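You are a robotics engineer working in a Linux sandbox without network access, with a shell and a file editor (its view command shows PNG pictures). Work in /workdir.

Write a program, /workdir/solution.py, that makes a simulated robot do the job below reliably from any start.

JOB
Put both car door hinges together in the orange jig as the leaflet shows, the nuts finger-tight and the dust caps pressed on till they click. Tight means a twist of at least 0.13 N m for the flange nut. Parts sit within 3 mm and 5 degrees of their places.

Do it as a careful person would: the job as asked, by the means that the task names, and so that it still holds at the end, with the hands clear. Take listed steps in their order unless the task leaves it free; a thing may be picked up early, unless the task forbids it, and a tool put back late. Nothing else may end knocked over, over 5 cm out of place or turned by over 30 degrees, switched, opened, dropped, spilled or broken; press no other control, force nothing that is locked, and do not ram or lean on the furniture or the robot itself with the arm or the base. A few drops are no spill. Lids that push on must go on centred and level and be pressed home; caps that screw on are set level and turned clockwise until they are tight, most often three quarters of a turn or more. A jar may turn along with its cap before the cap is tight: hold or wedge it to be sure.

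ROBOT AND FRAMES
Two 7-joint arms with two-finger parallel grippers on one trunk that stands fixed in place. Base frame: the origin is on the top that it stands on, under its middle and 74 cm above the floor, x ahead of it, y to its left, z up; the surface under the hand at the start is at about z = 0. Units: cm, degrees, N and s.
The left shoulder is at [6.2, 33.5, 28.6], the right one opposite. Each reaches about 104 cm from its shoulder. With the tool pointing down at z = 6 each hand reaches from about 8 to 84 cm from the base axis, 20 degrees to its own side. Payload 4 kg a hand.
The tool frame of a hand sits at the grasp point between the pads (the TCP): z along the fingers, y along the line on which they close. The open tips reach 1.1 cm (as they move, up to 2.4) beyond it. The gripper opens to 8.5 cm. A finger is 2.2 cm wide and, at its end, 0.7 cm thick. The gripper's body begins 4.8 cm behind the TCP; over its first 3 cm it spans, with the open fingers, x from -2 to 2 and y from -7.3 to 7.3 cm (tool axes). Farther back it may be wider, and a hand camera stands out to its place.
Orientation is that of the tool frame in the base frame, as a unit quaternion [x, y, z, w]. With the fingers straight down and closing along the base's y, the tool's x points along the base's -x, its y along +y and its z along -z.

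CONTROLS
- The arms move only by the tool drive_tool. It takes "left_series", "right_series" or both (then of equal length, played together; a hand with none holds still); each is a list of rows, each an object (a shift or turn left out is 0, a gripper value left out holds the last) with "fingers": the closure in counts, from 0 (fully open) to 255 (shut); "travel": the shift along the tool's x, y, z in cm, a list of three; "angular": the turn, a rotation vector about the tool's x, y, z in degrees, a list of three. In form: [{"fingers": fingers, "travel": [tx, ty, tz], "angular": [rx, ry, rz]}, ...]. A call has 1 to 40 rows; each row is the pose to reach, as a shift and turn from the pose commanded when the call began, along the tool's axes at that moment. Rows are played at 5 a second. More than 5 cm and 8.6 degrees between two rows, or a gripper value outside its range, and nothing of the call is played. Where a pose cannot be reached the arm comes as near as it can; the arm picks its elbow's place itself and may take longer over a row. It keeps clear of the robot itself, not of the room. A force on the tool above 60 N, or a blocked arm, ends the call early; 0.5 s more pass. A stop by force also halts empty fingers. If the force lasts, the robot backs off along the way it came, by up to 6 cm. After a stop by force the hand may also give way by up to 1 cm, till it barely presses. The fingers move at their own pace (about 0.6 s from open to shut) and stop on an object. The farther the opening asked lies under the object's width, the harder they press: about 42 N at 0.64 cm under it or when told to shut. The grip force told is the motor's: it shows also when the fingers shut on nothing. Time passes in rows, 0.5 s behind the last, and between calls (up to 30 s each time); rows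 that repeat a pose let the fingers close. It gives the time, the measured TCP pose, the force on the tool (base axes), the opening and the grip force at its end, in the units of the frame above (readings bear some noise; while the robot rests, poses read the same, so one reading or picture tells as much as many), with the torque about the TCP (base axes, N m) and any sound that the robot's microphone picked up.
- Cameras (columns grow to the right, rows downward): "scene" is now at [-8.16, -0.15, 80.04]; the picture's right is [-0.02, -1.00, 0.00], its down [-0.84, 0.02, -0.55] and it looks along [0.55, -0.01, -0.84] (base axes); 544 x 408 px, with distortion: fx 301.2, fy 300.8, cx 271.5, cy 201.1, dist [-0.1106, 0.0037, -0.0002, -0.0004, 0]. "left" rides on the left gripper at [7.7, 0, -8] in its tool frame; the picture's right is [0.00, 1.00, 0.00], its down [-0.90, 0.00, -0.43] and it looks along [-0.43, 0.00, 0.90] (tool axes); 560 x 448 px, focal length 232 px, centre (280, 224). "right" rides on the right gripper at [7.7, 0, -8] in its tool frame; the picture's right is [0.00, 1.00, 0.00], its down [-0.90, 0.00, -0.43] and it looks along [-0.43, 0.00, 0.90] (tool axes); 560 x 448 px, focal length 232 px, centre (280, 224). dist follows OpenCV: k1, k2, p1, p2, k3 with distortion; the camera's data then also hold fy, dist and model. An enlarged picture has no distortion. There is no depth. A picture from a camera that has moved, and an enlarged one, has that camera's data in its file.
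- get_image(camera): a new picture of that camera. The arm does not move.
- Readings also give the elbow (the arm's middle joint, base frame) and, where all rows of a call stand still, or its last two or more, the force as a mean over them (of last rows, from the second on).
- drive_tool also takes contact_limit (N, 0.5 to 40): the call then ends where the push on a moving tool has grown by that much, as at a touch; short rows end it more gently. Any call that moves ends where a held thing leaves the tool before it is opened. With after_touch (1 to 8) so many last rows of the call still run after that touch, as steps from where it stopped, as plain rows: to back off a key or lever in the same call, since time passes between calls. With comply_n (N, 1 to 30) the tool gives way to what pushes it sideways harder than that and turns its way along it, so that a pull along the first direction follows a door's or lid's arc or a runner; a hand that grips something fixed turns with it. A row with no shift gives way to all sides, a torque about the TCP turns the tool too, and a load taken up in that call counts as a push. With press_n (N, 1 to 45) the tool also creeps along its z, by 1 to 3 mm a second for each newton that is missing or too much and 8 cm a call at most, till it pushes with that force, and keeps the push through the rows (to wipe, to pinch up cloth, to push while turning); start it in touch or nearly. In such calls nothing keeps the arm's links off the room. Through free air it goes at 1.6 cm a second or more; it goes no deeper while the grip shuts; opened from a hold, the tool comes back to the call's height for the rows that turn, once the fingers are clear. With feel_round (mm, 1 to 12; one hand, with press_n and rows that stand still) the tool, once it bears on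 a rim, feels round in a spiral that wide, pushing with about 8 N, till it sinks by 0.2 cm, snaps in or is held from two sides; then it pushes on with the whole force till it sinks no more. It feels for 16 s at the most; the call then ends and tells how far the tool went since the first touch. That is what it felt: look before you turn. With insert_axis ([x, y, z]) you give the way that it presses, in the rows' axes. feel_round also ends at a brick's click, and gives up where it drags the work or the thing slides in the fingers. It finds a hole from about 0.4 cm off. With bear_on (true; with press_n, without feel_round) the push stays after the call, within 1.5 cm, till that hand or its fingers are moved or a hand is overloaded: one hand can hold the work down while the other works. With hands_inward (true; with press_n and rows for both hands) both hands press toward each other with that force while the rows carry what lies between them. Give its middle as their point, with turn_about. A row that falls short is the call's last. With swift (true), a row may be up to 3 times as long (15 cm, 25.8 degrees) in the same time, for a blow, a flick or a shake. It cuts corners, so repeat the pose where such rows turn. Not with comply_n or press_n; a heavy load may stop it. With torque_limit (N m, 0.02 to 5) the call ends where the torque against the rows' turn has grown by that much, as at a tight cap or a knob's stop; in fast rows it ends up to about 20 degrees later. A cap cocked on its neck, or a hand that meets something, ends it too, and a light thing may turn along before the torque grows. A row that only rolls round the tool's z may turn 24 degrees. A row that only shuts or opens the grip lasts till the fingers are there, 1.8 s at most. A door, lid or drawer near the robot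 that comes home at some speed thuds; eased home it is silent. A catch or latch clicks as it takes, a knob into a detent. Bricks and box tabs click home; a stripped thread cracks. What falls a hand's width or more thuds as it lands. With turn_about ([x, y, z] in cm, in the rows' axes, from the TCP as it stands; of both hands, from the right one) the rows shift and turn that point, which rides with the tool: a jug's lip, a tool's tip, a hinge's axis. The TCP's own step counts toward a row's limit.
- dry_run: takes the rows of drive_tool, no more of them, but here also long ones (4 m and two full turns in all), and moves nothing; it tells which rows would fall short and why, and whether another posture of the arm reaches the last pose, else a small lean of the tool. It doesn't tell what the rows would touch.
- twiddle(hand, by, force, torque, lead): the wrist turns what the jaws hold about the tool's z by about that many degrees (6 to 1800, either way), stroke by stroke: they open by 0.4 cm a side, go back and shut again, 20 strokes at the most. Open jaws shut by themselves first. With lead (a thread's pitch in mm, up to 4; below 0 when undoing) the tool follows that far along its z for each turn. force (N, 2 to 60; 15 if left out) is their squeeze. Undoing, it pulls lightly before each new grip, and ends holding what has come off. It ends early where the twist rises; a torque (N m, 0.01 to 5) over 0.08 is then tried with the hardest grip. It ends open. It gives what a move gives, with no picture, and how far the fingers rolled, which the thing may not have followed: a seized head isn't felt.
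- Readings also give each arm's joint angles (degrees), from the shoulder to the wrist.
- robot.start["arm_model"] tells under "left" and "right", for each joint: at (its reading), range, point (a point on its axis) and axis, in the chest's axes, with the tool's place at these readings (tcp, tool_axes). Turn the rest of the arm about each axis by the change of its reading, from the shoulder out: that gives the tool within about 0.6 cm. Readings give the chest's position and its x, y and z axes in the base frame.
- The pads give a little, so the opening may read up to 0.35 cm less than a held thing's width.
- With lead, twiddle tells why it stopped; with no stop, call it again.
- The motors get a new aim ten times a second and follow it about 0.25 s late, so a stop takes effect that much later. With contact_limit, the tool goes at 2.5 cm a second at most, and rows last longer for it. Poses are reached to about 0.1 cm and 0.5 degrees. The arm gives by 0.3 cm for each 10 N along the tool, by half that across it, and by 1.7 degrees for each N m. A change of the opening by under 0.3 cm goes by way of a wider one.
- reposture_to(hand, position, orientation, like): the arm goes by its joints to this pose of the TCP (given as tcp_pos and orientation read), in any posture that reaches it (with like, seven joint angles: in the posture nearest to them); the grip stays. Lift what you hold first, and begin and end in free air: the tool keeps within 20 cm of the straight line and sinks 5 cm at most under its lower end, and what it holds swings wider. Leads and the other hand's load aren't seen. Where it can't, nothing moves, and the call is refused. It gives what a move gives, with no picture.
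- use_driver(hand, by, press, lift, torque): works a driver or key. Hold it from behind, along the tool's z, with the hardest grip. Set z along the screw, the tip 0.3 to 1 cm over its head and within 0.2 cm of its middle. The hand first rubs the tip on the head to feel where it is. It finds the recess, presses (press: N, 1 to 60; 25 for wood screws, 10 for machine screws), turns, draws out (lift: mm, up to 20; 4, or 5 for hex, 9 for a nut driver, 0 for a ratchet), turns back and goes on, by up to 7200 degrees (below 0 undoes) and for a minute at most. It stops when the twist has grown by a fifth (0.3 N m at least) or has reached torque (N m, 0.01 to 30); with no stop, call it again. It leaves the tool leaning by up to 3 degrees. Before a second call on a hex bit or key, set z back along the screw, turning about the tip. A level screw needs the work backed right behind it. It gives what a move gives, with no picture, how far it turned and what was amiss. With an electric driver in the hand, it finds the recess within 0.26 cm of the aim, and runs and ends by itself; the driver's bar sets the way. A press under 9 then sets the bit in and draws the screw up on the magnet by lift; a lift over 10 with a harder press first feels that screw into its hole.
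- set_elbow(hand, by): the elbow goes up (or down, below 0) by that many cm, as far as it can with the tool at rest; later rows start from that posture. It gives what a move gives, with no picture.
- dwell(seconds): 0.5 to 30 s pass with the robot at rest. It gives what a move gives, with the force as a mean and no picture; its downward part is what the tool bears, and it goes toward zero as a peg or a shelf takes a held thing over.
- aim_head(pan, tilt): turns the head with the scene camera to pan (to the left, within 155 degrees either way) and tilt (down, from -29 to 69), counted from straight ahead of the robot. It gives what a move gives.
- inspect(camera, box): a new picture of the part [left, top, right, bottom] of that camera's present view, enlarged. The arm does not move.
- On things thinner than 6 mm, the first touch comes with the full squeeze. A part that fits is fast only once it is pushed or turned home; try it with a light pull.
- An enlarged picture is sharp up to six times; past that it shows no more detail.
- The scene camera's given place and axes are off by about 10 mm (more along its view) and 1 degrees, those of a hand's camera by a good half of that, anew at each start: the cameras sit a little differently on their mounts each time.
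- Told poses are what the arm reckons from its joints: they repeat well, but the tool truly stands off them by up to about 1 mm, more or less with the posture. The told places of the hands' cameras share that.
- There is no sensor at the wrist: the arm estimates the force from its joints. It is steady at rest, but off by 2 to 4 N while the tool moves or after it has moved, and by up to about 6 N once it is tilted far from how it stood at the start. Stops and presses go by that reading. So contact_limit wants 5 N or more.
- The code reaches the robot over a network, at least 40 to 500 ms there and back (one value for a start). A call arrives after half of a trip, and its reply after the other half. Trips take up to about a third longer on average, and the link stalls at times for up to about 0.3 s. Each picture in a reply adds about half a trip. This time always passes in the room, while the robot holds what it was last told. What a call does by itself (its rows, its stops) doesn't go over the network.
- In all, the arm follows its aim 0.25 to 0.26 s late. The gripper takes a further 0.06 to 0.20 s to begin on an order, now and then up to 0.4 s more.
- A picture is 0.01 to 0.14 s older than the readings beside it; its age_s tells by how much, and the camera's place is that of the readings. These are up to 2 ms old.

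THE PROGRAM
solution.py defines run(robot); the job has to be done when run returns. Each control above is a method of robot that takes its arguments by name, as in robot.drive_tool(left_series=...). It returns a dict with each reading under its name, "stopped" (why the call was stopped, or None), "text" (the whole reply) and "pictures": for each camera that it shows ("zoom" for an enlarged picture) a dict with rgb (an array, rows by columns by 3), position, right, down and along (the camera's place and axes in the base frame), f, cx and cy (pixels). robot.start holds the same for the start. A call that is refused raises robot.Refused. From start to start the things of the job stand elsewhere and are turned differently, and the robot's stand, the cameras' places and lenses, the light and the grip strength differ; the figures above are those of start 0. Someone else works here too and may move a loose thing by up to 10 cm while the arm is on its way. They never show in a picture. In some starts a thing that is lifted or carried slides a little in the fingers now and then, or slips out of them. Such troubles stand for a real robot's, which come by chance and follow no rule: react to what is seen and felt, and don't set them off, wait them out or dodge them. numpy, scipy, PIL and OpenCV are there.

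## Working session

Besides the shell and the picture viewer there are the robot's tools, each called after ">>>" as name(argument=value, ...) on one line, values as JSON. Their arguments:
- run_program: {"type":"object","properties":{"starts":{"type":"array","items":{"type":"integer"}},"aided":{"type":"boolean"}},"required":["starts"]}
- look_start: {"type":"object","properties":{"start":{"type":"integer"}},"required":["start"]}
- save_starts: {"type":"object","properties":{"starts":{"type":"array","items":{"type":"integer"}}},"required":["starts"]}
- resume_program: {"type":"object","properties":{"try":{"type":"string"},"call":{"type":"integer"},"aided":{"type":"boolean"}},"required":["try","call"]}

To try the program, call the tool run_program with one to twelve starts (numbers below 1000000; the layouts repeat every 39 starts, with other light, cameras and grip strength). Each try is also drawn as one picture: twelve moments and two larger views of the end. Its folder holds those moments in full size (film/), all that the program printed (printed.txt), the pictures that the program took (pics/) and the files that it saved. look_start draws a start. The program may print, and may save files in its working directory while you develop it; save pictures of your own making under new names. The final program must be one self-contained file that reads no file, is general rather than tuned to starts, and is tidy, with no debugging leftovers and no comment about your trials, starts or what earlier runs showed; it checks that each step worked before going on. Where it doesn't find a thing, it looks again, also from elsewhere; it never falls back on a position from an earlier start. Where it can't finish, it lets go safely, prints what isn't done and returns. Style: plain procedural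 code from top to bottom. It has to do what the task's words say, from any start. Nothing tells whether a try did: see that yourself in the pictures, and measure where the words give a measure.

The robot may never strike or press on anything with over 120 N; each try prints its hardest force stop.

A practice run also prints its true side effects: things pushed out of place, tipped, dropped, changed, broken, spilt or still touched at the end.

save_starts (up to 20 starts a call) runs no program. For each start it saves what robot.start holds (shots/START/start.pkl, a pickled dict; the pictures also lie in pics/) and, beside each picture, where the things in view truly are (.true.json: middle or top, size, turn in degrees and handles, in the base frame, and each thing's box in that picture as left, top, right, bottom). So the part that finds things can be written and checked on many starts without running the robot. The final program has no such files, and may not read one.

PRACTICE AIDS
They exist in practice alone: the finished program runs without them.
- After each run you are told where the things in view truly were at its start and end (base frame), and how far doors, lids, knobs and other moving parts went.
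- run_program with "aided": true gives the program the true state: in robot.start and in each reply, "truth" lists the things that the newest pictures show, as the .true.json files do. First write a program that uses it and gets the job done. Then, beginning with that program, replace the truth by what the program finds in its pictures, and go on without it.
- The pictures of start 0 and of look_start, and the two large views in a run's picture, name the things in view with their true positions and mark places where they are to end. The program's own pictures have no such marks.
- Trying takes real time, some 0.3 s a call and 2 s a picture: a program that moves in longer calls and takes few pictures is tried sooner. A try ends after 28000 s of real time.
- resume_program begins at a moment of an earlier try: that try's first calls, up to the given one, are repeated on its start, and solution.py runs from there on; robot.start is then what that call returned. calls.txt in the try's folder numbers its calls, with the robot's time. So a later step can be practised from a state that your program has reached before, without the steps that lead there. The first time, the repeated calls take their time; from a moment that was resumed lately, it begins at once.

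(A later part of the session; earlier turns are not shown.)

```bash
cd /workdir; cat src/h_plan.py
```

```text
# ---------------------------------------------------------------- choosing grasps

HOVER = 8.0
SPINS = np.arange(0, 360, 15)
X, Y, Z = np.eye(3)
# A point between the two faces, their lowest and highest z, the lines to close along (None: any square to z), the width,
# how far the tips should go beyond the point, and a penalty.
PINCHES = dict(
    body=[((x, 2.47, 2.9), (0, 3.6), [Y], 0.58, 0.75, abs(x) / 4) for x in (0, -1.9, 1.9)] +
         [((x, 2.47, 1.2), (0, 3.6), [Y], 0.58, 0.5, 5) for x in (-2.7, 2.7)] +
         [((x, 2.47, 1.82), (1.8, 1.8), [Z], 3.64, 0.75, 4) for x in (0, -2.3, 2.3)] +
         [((0, 2.47, 2.9), (0.2, 3.4), [X], 6.32, 0.75, 3), ((0, 2.47, 1.5), (0.2, 3.4), [X], 6.32, 0.3, 5),
          ((0, 0, 2.7), (1.1, 3.2), None, 1.18, 0.75, 6), ((0, -0.2, 0.52), (0.1, 0.95), [X], 2.9, 0.75, 6)],
    bush=[((0, 0, 0.78), (0.4, 0.97), None, 1.58, 0.3, 0), ((0, 0, 0.18), (0.07, 0.33), None, 2.38, 0.35, 1)],
    nut=[((0, 0, 0.72), (0.21, 1.02), [carry(turn(z=angle), X) for angle in (30, 90, 150)], 1.7, 0.2, 0),
         ((0, 0, 0.72), (0.21, 1.02), None, 1.96, 0.2, 4), ((0, 0, 0.1), (0.02, 0.19), None, 2.06, 0.5, 3)],
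    cap=[((0, 0, 0.8), (0, 1.28), None, 2.49, 0.3, 0)],
    **{kind: [((4.07 * s, y, 3.2), (0, 4), [X], 0.6, 0.9, abs(y + 1.4) / 2) for y in (-1.4, -3.3)] +
             [((4.07 * s, y, z), (0, 4), [X], 0.6, 0.5, 5) for y, z in ((0.2, 3.2), (-3.9, 1.2))] +
             [((4.07 * s, -1.89, z), (0.2, 3.8), [Y], 5.32, 0.75, 8 - 1.5 * z) for z in (3.2, 1.6)] +
             [((4.07 * s, y, 2.02), (2, 2), [Z], 4.04, 0.75, 4) for y in (-1.89, -3.7, -0.1)] +
             [((0, 0, 0.9), (0, 1.47), [carry(turn(z=-19 * s), Y)], 2.89, 0.5, 8), ((0, 0, 0.74), (0.7, 0.7), [Z], 1.47, 0.9, 5)]
       for kind, s in (('blue', -1), ('yellow', 1))})


def grasps(part, tilts):
    """Ways to pinch a part with the tool tilted about the closing line: the tool's poses, the widths and the costs.

    The pads have to overlap the faces well, or they slip off as they squeeze."""
    pose, found = part['pose'], []
    level = np.degrees(np.arctan2(pose[2, 0], -pose[2, 1])) if aslant(pose) else 0
    for centre, span, lines, width, depth, penalty in PINCHES[part['kind']]:
        faces = carry(pose, [(*centre[:2], z) for z in np.linspace(*span, 7)])
        variants = [(tilt, aside, back) for tilt in tilts for aside in ((0, -0.4, 0.4, -0.8, 0.8) if any(tilts) else (0,))
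                    for back in np.arange(-0.2, depth + 0.11, 0.1 if depth < 0.6 else 0.2)]
        local = np.array([turn(y=tilt) @ shift(aside, 0, depth - back - fingertip(width)) for tilt, aside, back in variants])
        costs = np.array([penalty + abs(aside) + 4 * abs(back) for _, aside, back in variants])
        lines = np.array(lines or [carry(turn(z=level + spin), X) for spin in SPINS[:12]])
        for across in np.r_[lines, -lines] @ pose[:3, :3].T:
            if abs(across[2]) < (0.75 if aslant(pose) else 0.2):
                frame = shift(*carry(pose, centre))
                down = across * across[2] - Z
                frame[:3, :3] = np.c_[np.cross(across, down / norm(down)), across, down / norm(down)]
                poses = frame @ local
                seen = (faces - poses[:, None, :3, 3]) @ poses[:, :3, :3]
                overlap = np.minimum(fingertip(width) - seen[..., 2], 1.1 - np.abs(seen[..., 0])).max(1)
                firm = overlap > 0.32
                found.append((poses[firm], np.full(firm.sum(), width), (costs + 120 * np.maximum(0, 0.48 - overlap) ** 2)[firm]))
    return [np.concatenate(column) for column in zip(*found)] if found else (np.zeros((0, 4, 4)), np.zeros(0), np.zeros(0))


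def slant_cost(cosines):
    slants = np.degrees(np.arccos(np.clip(cosines, -1, 1)))
    return np.where(slants > 71, np.inf, (slants / 25) ** 2)


def reach_cost(hand, poses, start):
    """What it costs to work at these tool poses and above them, coming from start."""
    return 2 * np.maximum(strain(hand, poses), strain(hand, shift(z=HOVER) @ poses)) \
        + np.abs(posture(hand, poses) - posture(hand, start[None])).max(1) / 90


def squeeze_cost(hand, poses, width, gap, things):
    """What it costs that the hand, open or shut, comes close to things at these poses; infinite where it touches them."""
    costs = np.full(len(poses), np.inf)
    clear = room(hand, poses, np.r_[hand_balls(gap), hand_balls(round(width + 0.12, 2))], things, 0.1) > 0.03
    if clear.any():
        costs[clear] = 25 * (0.4 - room(hand, shift(z=0.5) @ poses[clear], hand_balls(gap), things, 0.4))
    return costs


def best_place(cell, job, goals, things, limit=np.inf):
    """The cost and the tool pose of the best way to hold the pinched part at one of the goals (poses, costs)."""
    places = goals[0] @ inv(job['hold'])
    able = np.flatnonzero((np.abs(places[:, 2, 1]) < (0.2 if job['part']['kind'] in ROUND else 0.75)) & (places[:, 2, 2] < -0.32))
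    if len(able):
        costs = goals[1][able] + reach_cost(job['hand'], places[able], job['grasp'])
        first = [k for k in np.argsort(costs)[:30] if costs[k] < limit]
        if first:
            costs = costs[first] + squeeze_cost(job['hand'], places[able[first]], job['width'], job['gap'], things)
            return costs.min(), places[able[first[costs.argmin()]]]
    return np.inf, None


def plan(cell, part, goals, tilts=(0,), hands=None, ghosts=()):
    """The cheapest way to pinch a part and to hold it at one of the goals (poses, costs), or None."""
    poses, widths, costs = grasps(part, tilts)
    if not len(poses) or not len(goals[0]):
        return None
    ups = np.unique(goals[0][:, 2, :3].round(3), axis=0) @ part['pose'][:3, :3].T
    costs = costs + slant_cost(-poses[:, 2, 2]) + slant_cost((-poses[:, :3, 2] @ ups.T).max(1))
    things, options = [*cell['things'], *ghosts], []
    for width in np.unique(widths):
        edges = [(x, side * (width / 2 + 0.1), fingertip(width), 0) for x in np.linspace(-1.1, 1.1, 7) for side in (-1, 1)]
        sketch = np.r_[edges, hand_balls(round(width + 0.55, 2))[::11]]
        costs[widths == width] += np.where(clearance(poses[widths == width], sketch, things, 0.1) > 0.03, 0, np.inf)
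    for hand in hands or cell['hands']:
        totals = costs + reach_cost(hand, poses, tool(cell, hand)) + 1.5 * (hand != cell['working'])
        for other, pose in cell['failed']:
            alike = (poses[:, :3, :3] * pose[:3, :3]).sum(1) > 0.95
            totals += (other == hand) * (norm(poses[:, :3, 3] - pose[:3, 3]) < 2) * (alike @ [0, 2, 3] + 1)
        options += [(totals[k], hand, k) for k in np.flatnonzero(np.isfinite(totals))]
    best = dict(cost=np.inf)
    for cost, hand, k in sorted(options)[:3000]:
        if cost + goals[1].min() >= best['cost'] - 1:
            break
        job = dict(hand=hand, part=part, grasp=poses[k], width=widths[k], hold=inv(poses[k]) @ part['pose'])
        if carry(job['hold'], FORMS[part['kind']]['hull'])[:, 2].min() < -4.2:
            continue
        squeeze, job['gap'] = min((squeeze_cost(hand, poses[k:k + 1], widths[k], gap, things)[0], gap)
                                  for gap in np.round(widths[k] + np.array([0.9, 0.55]), 2))
        if cost + squeeze < best['cost'] and \
                room(hand, np.array([above(poses[k], height) for height in (1.2, 2.4, 4.5)]), hand_balls(job['gap']), things, 0.1).min() > 0.03:
            more, job['place'] = best_place(cell, job, goals, without(things, part), best['cost'] - cost - squeeze)
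            best = min(best, job | dict(cost=cost + squeeze + more), key=lambda job: job['cost'])
    return best if 'hand' in best else None


def free_spots(cell, hand):
    """Open places on the table, near the jig, where this hand works with ease, each with its cost."""
    grid = np.stack(np.meshgrid(np.arange(-42.0, 43, 2), np.arange(-26.0, 27, 2), 0), -1).reshape(-1, 3)
    spots = carry(cell['jig']['pose'], grid[(grid[:, :2] > cell['table'][0] + 10).all(1)])
    clear = np.full(len(spots), 11.0)
    for _, _, planes in columns(cell['things']):
        clear = np.minimum(clear, (spots @ planes[:, :3].T + planes[:, 3]).max(1))
    for spot in cell['unexplained']:
        clear = np.minimum(clear, norm(spots - spot) - 2)
    strains = {other: strain(other, np.array([shift(*spot + (0, 0, 5)) @ turn(z=np.degrees(np.arctan2(*(spot - shoulder(other))[1::-1]))) @ DOWN
                                              for spot in spots])) for other in cell['hands']}
    costs = np.where(clear > 5, 0.8 * (11 - clear), np.inf) + 0.08 * norm(spots - cell['jig']['pose'][:3, 3]) \
        + 2 * strains[hand] + np.minimum(np.max(list(strains.values()), axis=0), 3)
    chosen = []
    while len(chosen) < 10 and np.isfinite(costs.min()):
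        chosen.append((spots[costs.argmin()], costs.min()))
        costs[norm(spots - chosen[-1][0]) < 9] = np.inf
    return chosen


def resting_places(cell, hand, kind, stance, up):
    """Goals (poses, costs) for setting a part down in the open in one of the turns of a stance.

    If its axis up then lies level or points down, it is headed so that a hand can come at it from that side."""
    centred = [way @ shift(*-middle(kind, np.eye(4))) for way in stance]
    resting = [shift(z=-carry(way, FORMS[kind]['hull'])[:, 2].min()) @ way for way in centred]
    axis, goals = stance[0][:3, :3] @ up, []
    halfway = turn(z=np.degrees(np.arctan2(axis[1], axis[0]))) @ turn(y=min(45, np.degrees(np.arccos(np.clip(axis[2], -1, 1))) / 2))
    for spot, cost in free_spots(cell, hand):
        for yaw in range(0, 360, 30):
            frame = shift(*spot) @ turn(z=yaw)
            nexts = np.array([frame @ halfway @ shift(z=3) @ turn(z=half) @ DOWN for half in (0, 180)])
            later = min(20, *(2 * strain(other, nexts).min() for other in cell['hands'])) if axis[2] < 0.4 else 0
            goals += [(shift(z=drop) @ frame @ way, cost + later + 5 * drop + lean(way) / 8) for drop in (0, 0.3, 0.6, 0.9, 1.2) for way in resting]
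    return np.array([pose for pose, _ in goals]).reshape(-1, 4, 4), np.array([cost for _, cost in goals])


def attitudes(kind):
    """The turns, but for the heading, in which a leaf rests on the table."""
    pieces = [ConvexHull(corners) for corners in FORMS[kind]['corners']]
    weight = np.average([piece.points.mean(0) for piece in pieces], axis=0, weights=[piece.volume for piece in pieces])
    hull, downs = ConvexHull(FORMS[kind]['hull']), [np.array([0, 0, -1.0])]
    for face, plane in zip(hull.simplices, hull.equations):
        shares = np.linalg.solve(np.r_[np.c_[hull.points[face].T, plane[:3]], [[1, 1, 1, 0]]], [*weight, 1])[:3]
        if shares.min() > 0 and max(down @ plane[:3] for down in downs) < 0.97:
            downs.append(plane[:3])
    return [turn(*Rotation.align_vectors([(0, 0, -1)], [down])[0].as_rotvec(degrees=True)) for down in downs]


def plan_hop(cell, part, up):
    """A plan to set the part down in the open with its axis up nearer to upright, or at least no farther from it; or None.

    Where the hand cannot turn the part all the way, it lets go of it leaning, so that it tips the rest."""
    kind, now = part['kind'], part['pose'][2, :3]
    if kind in ROUND:
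        leans = (0, 30, *dict(bush=(45, 60, 70), nut=(45, 90), cap=(90,))[kind], 180) if up[2] > 0 else (180, 135, 110, 100, 90, 0)
        stances = [[turn(x=tilt) @ turn(z=spin) for spin in (SPINS if tilt % 180 else [0])] for tilt in leans]
    else:
        stances = [[attitude] for attitude in sorted(attitudes(kind), key=lean)]
        stances[0] += [turn(x=30) @ turn(z=spin) for spin in SPINS[::2]]
    for stance in stances:
        if stance[0][2, :3] @ up > now @ up - 0.3 and max(way[2, :3] @ now for way in stance) > -0.55:
            jobs = []
            for hand in cell['hands']:
                poses, costs = resting_places(cell, hand, kind, stance, up)
                unturned = aslant(part['pose']) & ((poses[:, :3, :3] * part['pose'][:3, :3]).sum((1, 2)) > 2.4)
                jobs.append(plan(cell, part, (poses, costs + 10 * unturned), range(-70, 71, 10), [hand]))
            if any(jobs):
                return min(filter(None, jobs), key=lambda job: job['cost'])
    return None


def shoves(part, others):
    """Ways to slide a part with the shut fingertips, from behind or bearing on its top: where they start, their way, and the cost."""
    points, centre = carry(part['pose'], FORMS[part['kind']]['points'][::3]), middle(part['kind'], part['pose'])
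    low, top = points[:, 2].min(), points[:, 2].max()
    lengths = np.arange(0, 5.1, 0.5)
    for angle in range(0, 360, 15):
        way = carry(turn(z=angle), X)
        passing = gaps(points + 0.25 * Z + lengths[:, None, None] * way, np.zeros(len(points)), others, 0)
        for length in lengths[np.minimum.accumulate(passing) > passing[0] - 0.1][4::3]:
            around = np.array([[(x, y, low + 0.5)] for radius in (2.5, 4, 6) for x, y in circle(radius, *(centre + length * way)[:2])])
            cost = 40 * (gaps(around, [0], others, 0.1) < 0).mean() - length / 2
            yield points[points[:, 2] > top - 0.1].mean(0) - 0.3 * Z, length * way, cost + 6
            rear = centre - ((centre - points) @ way).max() * way
            for back in (0.8, 1.3, 2):
                for height in np.linspace(low + 0.4, top - 0.35, 3):
                    yield np.r_[(rear - back * way)[:2], height], (back + length - 0.7) * way, cost + height - low + 0.3 * back


def plan_shove(cell, part):
    """The hand and the tool poses (drawn back, at the part, past it, drawn back) for the best of the shoves, if there is one."""
    others = [dict(kind=thing['kind'], pose=thing['pose'], bare=True) for thing in without(cell['things'], part)]
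    turns, balls, options = leanings((20, 40, 55), heading(cell['jig']['pose'])), hand_balls(0), []
    corners = np.array([(x, y, fingertip(0)) for x in (-1.1, 1.1) for y in (-0.7, 0.7)]) @ turns[:, :3, :3].transpose(0, 2, 1)
    turns[:, :3, 3] = [-four[four[:, 2] < four[:, 2].min() + 0.05].mean(0) for four in corners]
    eases = {hand: slant_cost(-turns[:, 2, 2]) + 2 * strain(hand, shift(*part['pose'][:3, 3]) @ turns) for hand in cell['hands']}
    for spot, way, cost in shoves(part, others):
        beside = [part] if gaps(spot[None, None], [0], [part], 1)[0] > 0.1 else []
        clear = clearance(shift(*spot) @ turns, balls[::23], others + beside, 0.1) > 0.05
        cost += 5 * sum(norm(pose[:3, 3] - spot - way - fingertip(0) * Z) < 2 for _, pose in cell['failed'])
        options += [(cost + ease[k], hand, k, *spot, *way, bool(beside)) for hand, ease in eases.items() for k in np.flatnonzero(clear & np.isfinite(ease))]
    for _, hand, k, *numbers, beside in sorted(options)[:6000]:
        start = shift(*numbers[:3]) @ turns[k]
        path = np.array([start @ shift(z=-7), start, shift(*numbers[3:]) @ start, shift(*numbers[3:]) @ start @ shift(z=-7)])
        if room(hand, start[None], balls, others + [part] * beside, 0.1)[0] > 0.05 and np.isfinite(strain(hand, path)).all() \
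                and room(hand, np.array(steps_along(path[0], path[1:], 0.7, 9)), balls, others, 0.1).min() > 0.05 \
                and room(hand, path[[0, 3]], hand_balls(8.5), cell['things']).min() > 0.5:
            return hand, path
    return None, None


# ---------------------------------------------------------------- where the parts belong

PIN = 4.955, 3.363
PITCH = 1.5
# For each step of the leaflet: its name, the kinds for the left and the right hinge, and the part's place over the pin's axis.
STEPS = (('body leaf', ('body', 'body'), shift(z=2.216)),
         ('lower bush', ('bush', 'bush'), shift(z=3.27)),
         ('door leaf', ('blue', 'yellow'), shift(z=3.62)),
         ('upper bush', ('bush', 'bush'), shift(z=5.44) @ turn(x=180)),
         ('flange nut', ('nut', 'nut'), shift(z=5.44)),
         ('dust cap', ('cap', 'cap'), shift(z=5.7)))


def fitted(cell, side):
    return [thing for thing in cell['things'] if thing.get('side') == side]


def seat(cell, side, place):
    """The pose of a part that has this place on the left (-1) or the right (1) hinge."""
    pin = cell['jig']['pose'] @ shift(side * PIN[0], PIN[1])
    if fitted(cell, side):
        pin[:2, 3] = fitted(cell, side)[0]['pose'][:2, 3]
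    return pin @ place


def plan_fit(cell, part, goal):
    """A plan to take a part that stands the right way up straight to its goal with the tool pointing down, or None.

    An upper bush is let go just above its seat, since the fingers that hold its flange meet the door leaf first."""
    if part['pose'][2, 2] * goal[2, 2] < 0.995:
        return None
    poses = np.array([shift(z=0.25 * (goal[2, 2] < 0)) @ goal @ turn(z=spin) for spin in (SPINS if part['kind'] in ROUND else [0])])
    job = plan(cell, part, (poses, np.zeros(len(poses))))
    return job and job | dict(direct=True)
```

```bash
cd /workdir; cat src/i_do.py
```

```text
# ---------------------------------------------------------------- picking up and setting down

def look_again(cell, hand, part):
    """Looks at the surroundings of a part and then closely at it; gives it as it lies now, and whether the hand is still over it.

    A part is studied from several sides if it lies aslant, fits poorly or has been missed by the fingers before."""
    kind, point = part['kind'], middle(part['kind'], part['pose'])
    for span in (60, 18):
        scan(cell, snap(cell, hand, point, span))
    for found in near(loose(cell, kind), point, 15)[:1]:
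        moved = norm(middle(kind, found['pose']) - point)
        missed = any(norm(grasp[:3, 3] - point) < 4 for _, grasp in cell['failed'])
        doubtful = 'studied' not in found and (aslant(found['pose']) or aslant(part['pose']) or found.get('share', 0) < 0.46 or missed)
        if found is not part and (moved > 5 or not doubtful):
            return found, moved < 2
        cell['things'], point = without(cell['things'], found), middle(kind, found['pose'])
    cell['lost'][kind] = point
    found = study(cell, kind, point)
    if found is None:
        raise RuntimeError(f'the {kind} is not where it was')
    return found, False


def shove(cell, part):
    """Slides a part toward the open with the shut fingertips, where there is room for that."""
    hand, path = plan_shove(cell, part)
    if hand:
        way = shift(*path[2][:3, 3] - path[1][:3, 3])
        cell['failed'].append((hand, path[2]))
        travel(cell, hand, path[0], gap=0)
        glide(cell, hand, [path[1]], step=0.3, contact_limit=6)
        start = tool(cell, hand) @ shift(z=0.1)
        glide(cell, hand, [start, way @ start], step=0.3, contact_limit=15)
        pose = shift(*0.8 * (tool(cell, hand) - start)[:2, 3]) @ part['pose']
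        cell['things'] = [*without(cell['things'], part), dict(kind=part['kind'], pose=pose)]
        glide(cell, hand, [tool(cell, hand) @ shift(z=-7)], step=2, rest=0)


def approach(cell, part, goal):
    """Brings a hand over a part and looks closely, till a plan holds: for its goal, or else for a better place on the table.

    Gives the part as it lies, and the plan or None."""
    up = goal[2, :3] if goal is not None else np.array([0, 0, -1 if part['kind'] == 'bush' and lean(part['pose']) > 90 else 1])
    fresh = False
    for _ in range(10):
        job = (goal is not None and plan_fit(cell, part, goal)) or plan_hop(cell, part, up)
        if job is None:
            hand = None if fresh else aim_at(cell, middle(part['kind'], part['pose']), 20, cell['hands'])
            if hand is None:
                break
        else:
            hand, hover = job['hand'], above(job['grasp'], HOVER)
            cell['failed'].append((hand, job['grasp']))
            onward = route(hand, shift(z=4) @ job['grasp'], shift(z=5) @ job['place'], load(job), without(cell['things'], part))
            if not onward or not route(hand, parked(hand), hover, load(None), cell['things']):
                continue
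            change = inv(tool(cell, hand)) @ hover
            if fresh and norm(change[:3, 3]) < 3 and lean(change) < 22 and norm(rotvec(change)) < 50:
                if in_reach(cell, hand, [hover, job['grasp'], *onward, job['place']]):
                    return part, job
                continue
            travel(cell, hand, hover, gap=8.5)
            cell['failed'].pop()
        part, fresh = look_again(cell, hand, part)
    return part, None


def pick_up(cell, part, goal=None):
    """Grasps a part and lifts it. If there is no way to, a neighbour is grasped to be set aside, or else the part is shoved."""
    part, job = approach(cell, part, goal)
    if job is None:
        neighbours = near(without(loose(cell), part, *loose(cell, 'board')), middle(part['kind'], part['pose']), 9)
        if goal is not None and neighbours:
            return pick_up(cell, neighbours[0])
        shove(cell, part)
        raise RuntimeError(f"there was no way to grasp the {part['kind']}")
    hand = job['hand']
    move(cell, hand, [above(job['grasp'], HOVER), above(job['grasp'], 4.5)], gap=job['gap'], rest=3)
    if lower(cell, hand, job['grasp']) > 0.2:
        raise RuntimeError(f"the fingers met something above the {part['kind']}")
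    gap = grip(cell, hand, 0)
    if not job['width'] - 0.5 < gap < job['width'] + 0.2 or gap < 0.3:
        grip(cell, hand, job['gap'])
        raise RuntimeError(f"the fingers closed to {gap} cm on the {part['kind']}")
    cell['failed'].pop()
    cell['things'], cell['held'] = without(cell['things'], part), job
    job['shut'], job['first hold'] = gap, job['hold']
    move(cell, hand, [shift(z=4) @ tool(cell, hand)], step=2, rest=0)
    return job


def still_held(cell):
    job = cell['held']
    return job is not None and reading(cell, job['hand'], 'finger_gap') > max(0.25, 0.6 * job['shut'])


def check_held(cell):
    if not still_held(cell):
        raise RuntimeError(f"the {cell['held']['part']['kind']} has left the fingers")


def let_go(cell):
    """Opens the fingers a little and draws the hand back."""
    job, cell['held'] = cell['held'], None
    grip(cell, job['hand'], job['gap'])
    glide(cell, job['hand'], [tool(cell, job['hand']) @ shift(z=-4)], step=2, rest=0)


def set_down(cell, place):
    """Sets the held part on the table at this pose of the tool, and notes how it should come to rest."""
    job = cell['held']
    travel(cell, job['hand'], shift(z=5) @ place)
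    if lower(cell, job['hand'], place, 6) > 1.2:
        cell['unexplained'].append(place[:3, 3] * [1, 1, 0])
        raise RuntimeError('something is in the way on the table')
    check_held(cell)
    kind, pose, job['on table'] = job['part']['kind'], place @ job['hold'], True
    if kind in ROUND:
        job['gap'] = 3.6
    let_go(cell)
    if kind == 'bush' or pose[2, 2] > 0.4 or (kind in ROUND and pose[2, 2] < -0.4):
        pose = levelled(kind, pose, pose[2, 2] < 0.4)
    cell['things'].append(dict(kind=kind, pose=shift(z=-carry(pose, FORMS[kind]['hull'])[:, 2].min()) @ pose))


def recover(cell):
    """Leaves the working hand empty and in free air; a part that it still holds goes back on the table."""
    hand, job = cell['working'], cell['held']
    if hand is None:
        return
    spot = carry(tool(cell, hand), (0, 0, 2)) * [1, 1, 0]
    if tool(cell, hand)[2, 3] < 13:
        rise(cell, hand, min(6, 13 - tool(cell, hand)[2, 3]), step=1.5)
    for _ in range(3):
        if still_held(cell):
            kind, pose = job['part']['kind'], job['part']['pose']
            goals = resting_places(cell, hand, kind, [shift(*-pose[:3, 3]) @ pose], pose[2, :3])
            place = best_place(cell, job, goals, cell['things'])[1]
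            try:
                set_down(cell, shift(z=0.1) @ job['grasp'] if place is None else place)
            except RuntimeError:
                spot = carry(tool(cell, hand), (0, 0, 2)) * [1, 1, 0]
                rise(cell, hand, 5, step=1.5)
    if cell['held']:
        cell['lost'][job['part']['kind']], cell['held'] = spot, None
        grip(cell, hand, job['gap'])


# ---------------------------------------------------------------- seeing the parts in the fingers and on the hinges

def sight_held(cell, view):
    """Measures how the part sits in the fingers. They centre it, so what it seems to lie to one side corrects the camera."""
    job = cell['held']
    hand, form = job['hand'], FORMS[job['part']['kind']]
    pinch = tool(cell, hand) @ shift(z=fingertip(job['width']) - 0.5)
    start = inv(pinch) @ tool(cell, hand) @ job['first hold']
    fingers = shape(gripper(reading(cell, hand, 'finger_gap') + 0.1)[1:], 9)
    fits = []
    for slide in (0.02, 0.22, 0.45, 0.7):
        for tilts in ((0,), (-16, -11, -6, 6, 11, 16)):
            first = inv(pinch) @ hunt(view, form, [pinch @ shift(z=slide) @ turn(y=tilt) @ start for tilt in tilts], 0.5, 0.025)[0][1]
            seen = view | dict(covers=[(fingers, tool(cell, hand) @ shift(y=(first @ inv(start))[1, 3]), 0.08)])
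            six = settle(lambda six: [(seen, form, pinch @ nudge(six) @ first, ())], (0.05, 0.05, 0.01, 0.2, 0.5, 0.5), (0.04, 0.03, 0.02))
            moved = nudge(six) @ first @ inv(start)
            share = support(seen, form, pinch @ moved @ start)[0]
            fits.append((share - 0.35 * slide - 0.3 * abs(moved[0, 3]) - 0.012 * lean(moved), len(fits), share, moved))
    _, _, share, moved = max(fits)
    if share > 0.33 and abs(moved[1, 3]) < 0.35:
        job['hold'] = inv(tool(cell, hand)) @ pinch @ shift(y=-moved[1, 3]) @ moved @ start
        cell['trim'][hand] = cell['trim'][hand] @ shift(-moved[1, 3])
        view['pose'] = view['pose'] @ shift(-moved[1, 3])


def sight_pin(cell, view, side, blind):
    """Measures where the pin of a hinge stands, though this (shape, pose, margin) may hide some of it; its parts go along."""
    if not fitted(cell, side):
        return
    body = fitted(cell, side)[0]
    others = screens(without(cell['things'], body), body['pose'][:3, 3]) + [blind]
    poses = [refit([view], FORMS['body'], shift(x, y) @ body['pose'], (0.1, 0.1, 0, 0, 0, 1), (0.08, 0.04, 0.03), others)
             for x in (0, -0.15, 0.15) for y in (0, -0.15, 0.15)]
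    pose = max(poses, key=lambda pose: support(view, FORMS['body'], pose, others)[0])
    finer = refit([view], FORMS['tip'], pose, (0.08, 0.08, 0, 0, 0, 0), (0.06, 0.03, 0.02), others)
    share, count = support(view, FORMS['tip'], finer, others)
    pose = finer if share > 0.5 and count > 35 else pose
    for thing in fitted(cell, side)[1:]:
        thing['pose'] = shift(*pose[:3, 3] - body['pose'][:3, 3]) @ thing['pose']
    body['pose'] = pose


def sight_fitted(cell, view, kind, goal):
    """The pose of a part that sits at its goal on a hinge or is stuck above it, or None if the view shows none there."""
    form, centre = FORMS[kind], middle(kind, goal)
    others = screens(cell['things'], centre)
    seated = [goal @ turn(z=spin) for spin in (range(0, 60, 10) if kind == 'nut' else (0,))]
    tilts = [np.eye(4)] + [turn(*carry(turn(z=way), (tilt, 0, 0))) for tilt in (10, 22) for way in range(0, 360, 45)]
    highest = 1.7 if kind == 'body' else 7.0 - carry(goal, form['hull'])[:, 2].min()
    stuck = [shift(*centre + (0, 0, height)) @ tilt @ shift(*-centre) @ pose
             for height in np.arange(0.3, highest, 0.35) for tilt in tilts for pose in seated[::2]]
    best = 0.52 if kind == 'cap' else 0.38, None
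    for poses, reach, handicap in ((seated, 0.3, 0), (stuck, 0.5, 0.12)):
        for _, pose in hunt(view, form, poses, reach, 0.03)[:4] if best[0] < 0.6 else []:
            pose = refit([view], form, pose, (0.08, 0.08, 0.06, 1, 1, 2), (0.08, 0.04, 0.03), others)
            if colour_odds(cell, view, kind, pose):
                best = max(best, (support(view, form, pose, others)[0] - handicap, pose), key=lambda pair: pair[0])
    return best[1]


# ---------------------------------------------------------------- fitting parts

def aligned(cell, goal):
    """The tool pose that puts the held part at its goal; a round part keeps its heading."""
    job = cell['held']
    now = tool(cell, job['hand'])
    part = now @ job['hold']
    spin = rotvec(goal @ inv(part))
    if job['part']['kind'] in ROUND:
        spin = np.degrees(np.cross(part[:3, 2], goal[:3, 2]))
    spin[:2] *= norm(spin[:2]) > 2
    return shift(*goal[:3, 3]) @ turn(*spin) @ shift(*-part[:3, 3]) @ now


def feel(cell, hand, target, slack):
    """Feels round for the way in with the held part, and tells whether the tool then gets down to the target."""
    command(cell, 'drive_tool', **{hand + '_series': [{}] * 3}, press_n=9, feel_round=4)
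    above = tool(cell, hand)[2, 3] - target[2, 3]
    return above <= slack or lower(cell, hand, shift(z=-0.15 - above) @ tool(cell, hand)) - 0.15 <= slack


def probe(cell, hand, target, slack):
    """Like feel, but lifts the part from place to place, since rubbing would cock a cap."""
    for aside in ((-0.12, 0), (0.12, 0), (0, -0.12), (0, 0.12)):
        place = target @ shift(*aside)
        move(cell, hand, [shift(z=0.9) @ place], step=0.5)
        if lower(cell, hand, shift(z=-0.15) @ place) - 0.15 <= slack:
            return True
    return False


def insert(cell, side, place):
    """Lines the held part up by sight over its place on a hinge, and lowers it there, feeling for the way in if need be.

    A nut goes as far as the start of the thread, a cap as far as its catch."""
    job = cell['held']
    hand, kind = job['hand'], job['part']['kind']
    start = shift(z=dict(nut=0.8, cap=0.28).get(kind, 0)) @ place
    height = (5.8 if kind == 'body' else 9.0) - carry(place, FORMS[kind]['hull'])[:, 2].min()
    hover = shift(z=height - 0.25 * (place[2, 2] < 0)) @ job['place']
    for attempt in range(3):
        travel(cell, hand, hover)
        check_held(cell)
        view = snap(cell, hand, middle(kind, tool(cell, hand) @ job['hold']) - (0, 0, 2), 9 if kind in ROUND else 14)
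        sight_held(cell, view)
        sight_pin(cell, view, side, (FORMS[kind], tool(cell, hand) @ job['hold'], 0.1))
        target = aligned(cell, seat(cell, side, start))
        for drop in (0.6, 1.2):
            move(cell, hand, [shift(z=hover[2, 3] - drop - target[2, 3]) @ target], rest=0)
        slack = dict(nut=0.2, cap=0.1 + 0.08 * attempt).get(kind, 0.45)
        found = lower(cell, hand, shift(z=-0.15) @ target) - 0.15 <= slack
        check_held(cell)
        found = found or (probe if kind == 'cap' else feel)(cell, hand, target, slack)
        check_held(cell)
        if found:
            return
        rise(cell, hand, hover[2, 3] - tool(cell, hand)[2, 3], step=1.5)
    raise RuntimeError(f'the {kind} does not go in')


def tighten(cell, hand):
    """Turns the nut between the fingers clockwise, and tells whether it has become tight."""
    for _ in range(4):
        stop = command(cell, 'twiddle', hand=hand, by=1800, force=15, torque=0.2, lead=PITCH)['stopped']
        if stop:
            return 'twist' in stop
    return False


def unscrew(cell, hand):
    """Turns the nut between the fingers back until it has come off."""
    for _ in range(4):
        command(cell, 'twiddle', hand=hand, by=-1800, force=30, lead=-PITCH)
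        if reading(cell, hand, 'finger_gap') < 2.15:
            return
    let_go(cell)
    raise RuntimeError('the nut does not come off')


def press(cell, hand, force):
    command(cell, 'drive_tool', **{hand + '_series': [{}] * 10}, press_n=force)


def fit(cell, side, place):
    """Puts the held part on a hinge, tightens a nut, presses a cap home, and lets go."""
    job = cell['held']
    cell['clicked'], cell['lost'][job['part']['kind']] = False, seat(cell, side, place)[:3, 3]
    insert(cell, side, place)
    if job['part']['kind'] == 'nut':
        job['tight'] = tighten(cell, job['hand'])
    if job['part']['kind'] == 'cap':
        press(cell, job['hand'], 18)
    let_go(cell)


def take_hold(cell, job, pose):
    """Grasps the part of a job once more, where it sits on the hinge below the hand."""
    hand, kind = job['hand'], job['part']['kind']
    grasp = shift(*middle(kind, pose) - middle(kind, job['place'] @ job['hold'])) @ job['place']
    move(cell, hand, [shift(z=4.5) @ grasp], gap=job['gap'] + 0.3, rest=4)
    if lower(cell, hand, grasp) > 0.4:
        raise RuntimeError(f'the fingers met something above the {kind}')
    if grip(cell, hand, 0) < 0.6 * job['shut']:
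        grip(cell, hand, job['gap'])
        raise RuntimeError(f'the fingers missed the {kind}')
    cell['held'] = job


def press_cap(cell, job, pose):
    """Presses on the top of a cap with the shut fingertips."""
    touch = job['place'].copy()
    touch[:3, 3] = carry(pose, (0, 0, 1.65)) + (0, 0, fingertip(0))
    move(cell, job['hand'], [shift(z=2.5) @ touch], gap=0, rest=4)
    lower(cell, job['hand'], touch)
    press(cell, job['hand'], 30)
    rise(cell, job['hand'], 4, step=2)


def confirm(cell, job, side, place):
    """Looks at the hinge that a part was brought to, and tells whether that is home and fast.

    A nut that is still loose is turned on, a cap pressed on, and a part that is stuck goes back to the table."""
    hand, kind = job['hand'], job['part']['kind']
    for attempt in range(4):
        travel(cell, hand, shift(z=HOVER) @ job['place'], gap=8.5)
        view = snap(cell, hand, middle(kind, seat(cell, side, place)), 14)
        sight_pin(cell, view, side, (FORMS[kind], seat(cell, side, place), 0.1))
        goal = seat(cell, side, place)
        pose = goal if kind == 'cap' and cell['clicked'] else sight_fitted(cell, view, kind, goal)
        if pose is None:
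            return False
        off, fast = inv(goal) @ pose, dict(nut=job.get('tight'), cap=cell['clicked']).get(kind, True)
        if fast and norm(off[:3, 3]) < 0.35 and lean(off) < 5:
            cell['things'].append(dict(kind=kind, pose=goal @ shift(*off[:2, 3]) @ turn(z=heading(off)), side=side))
            return True
        if kind == 'cap' and attempt == 0:
            press_cap(cell, job, pose)
            continue
        take_hold(cell, job, pose)
        if kind == 'nut' and not fast and lean(off) < 8 and attempt < 2:
            job['tight'] = tighten(cell, hand)
            let_go(cell)
            continue
        if kind == 'nut':
            unscrew(cell, hand)
        recover(cell)
        return False
    raise RuntimeError(f'the {kind} does not get home')


# ---------------------------------------------------------------- the job

def in_the_way(cell):
    """A loose part that lies where the hinges will stand, or where they would keep the fingers from it."""
    ghosts = [dict(kind=kinds[side > 0], pose=seat(cell, side, place)) for _, kinds, place in STEPS for side in (-1, 1)]
    for part in loose(cell):
        if part['kind'] != 'board' and (np.abs(carry(inv(cell['jig']['pose']), middle(part['kind'], part['pose']))[:2] - (0, 2.9)) < (14, 7)).all():
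            hull = carry(part['pose'], FORMS[part['kind']]['hull'])
            touches = any((hull @ planes[:, :3].T + planes[:, 3]).max(1).min() < 0.2 for _, _, planes in columns(ghosts))
            if (touches and hull[:, 2].max() > 2.1) or not plan(cell, part, (part['pose'][None], np.zeros(1)), ghosts=ghosts):
                return part
    return None


def fetch(cell, kind, goal, tidy):
    """Gets a part of this kind into a hand in a grasp that suits its goal, by way of the table where it needs another one.

    With tidy, parts that are in the way of the hinges are set aside first."""
    for _ in range(10):
        if missing(cell, kind):
            search(cell, [kind], cell['lost'].get(kind, goal[:3, 3]), 12 if kind in cell['lost'] else 45)
        if not loose(cell, kind) and not any(study(cell, kind, carry(cell['jig']['pose'], (x, 3, 0))) for x in (-7, 7, 0)):
            raise RuntimeError(f'no {kind} was found')
        part = min(loose(cell, kind), key=lambda part: norm(part['pose'][:3, 3] - goal[:3, 3]) - 100 * part['pose'][2, 2] * goal[2, 2])
        blocking = in_the_way(cell) if tidy else None
        job = pick_up(cell, part, goal) if blocking is None or blocking is part else pick_up(cell, blocking)
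        if 'direct' in job:
            return job
        set_down(cell, job['place'])
    raise RuntimeError(f'the {kind} does not come to stand the right way up')


def install(cell, kind, side, place):
    """Gets a part of this kind home on one hinge, trying anew after a mishap."""
    job = None
    for attempt in range(12):
        try:
            if job and 'on table' not in job and confirm(cell, job, side, place):
                return
            job = None
            job = fetch(cell, kind, seat(cell, side, place), attempt % 4 < 2)
            fit(cell, side, place)
        except (RuntimeError, cell['robot'].Refused) as mishap:
            print(f'Trying anew: {mishap}.')
            recover(cell)
    raise RuntimeError(f'the {kind} could not be fitted')


def run(robot):
    cell = new_cell(robot)
    left_to_do = [(name, kind, side, place) for name, kinds, place in STEPS for side, kind in zip((-1, 1), kinds)]
    try:
        for view in set_up(cell):
            scan(cell, view)
        search(cell, STOCK, cell['jig']['pose'][:3, 3], 45)
        while left_to_do:
            install(cell, *left_to_do[0][1:])
            left_to_do.pop(0)
        print('Both hinges are together.')
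    except (RuntimeError, robot.Refused) as mishap:
        print(f'Stopped: {mishap}. Not done:', ', '.join(f"{'left' if side < 0 else 'right'} {name}" for name, _, side, _ in left_to_do))
        recover(cell)
    if cell['working']:
        park(cell, cell['working'])
```

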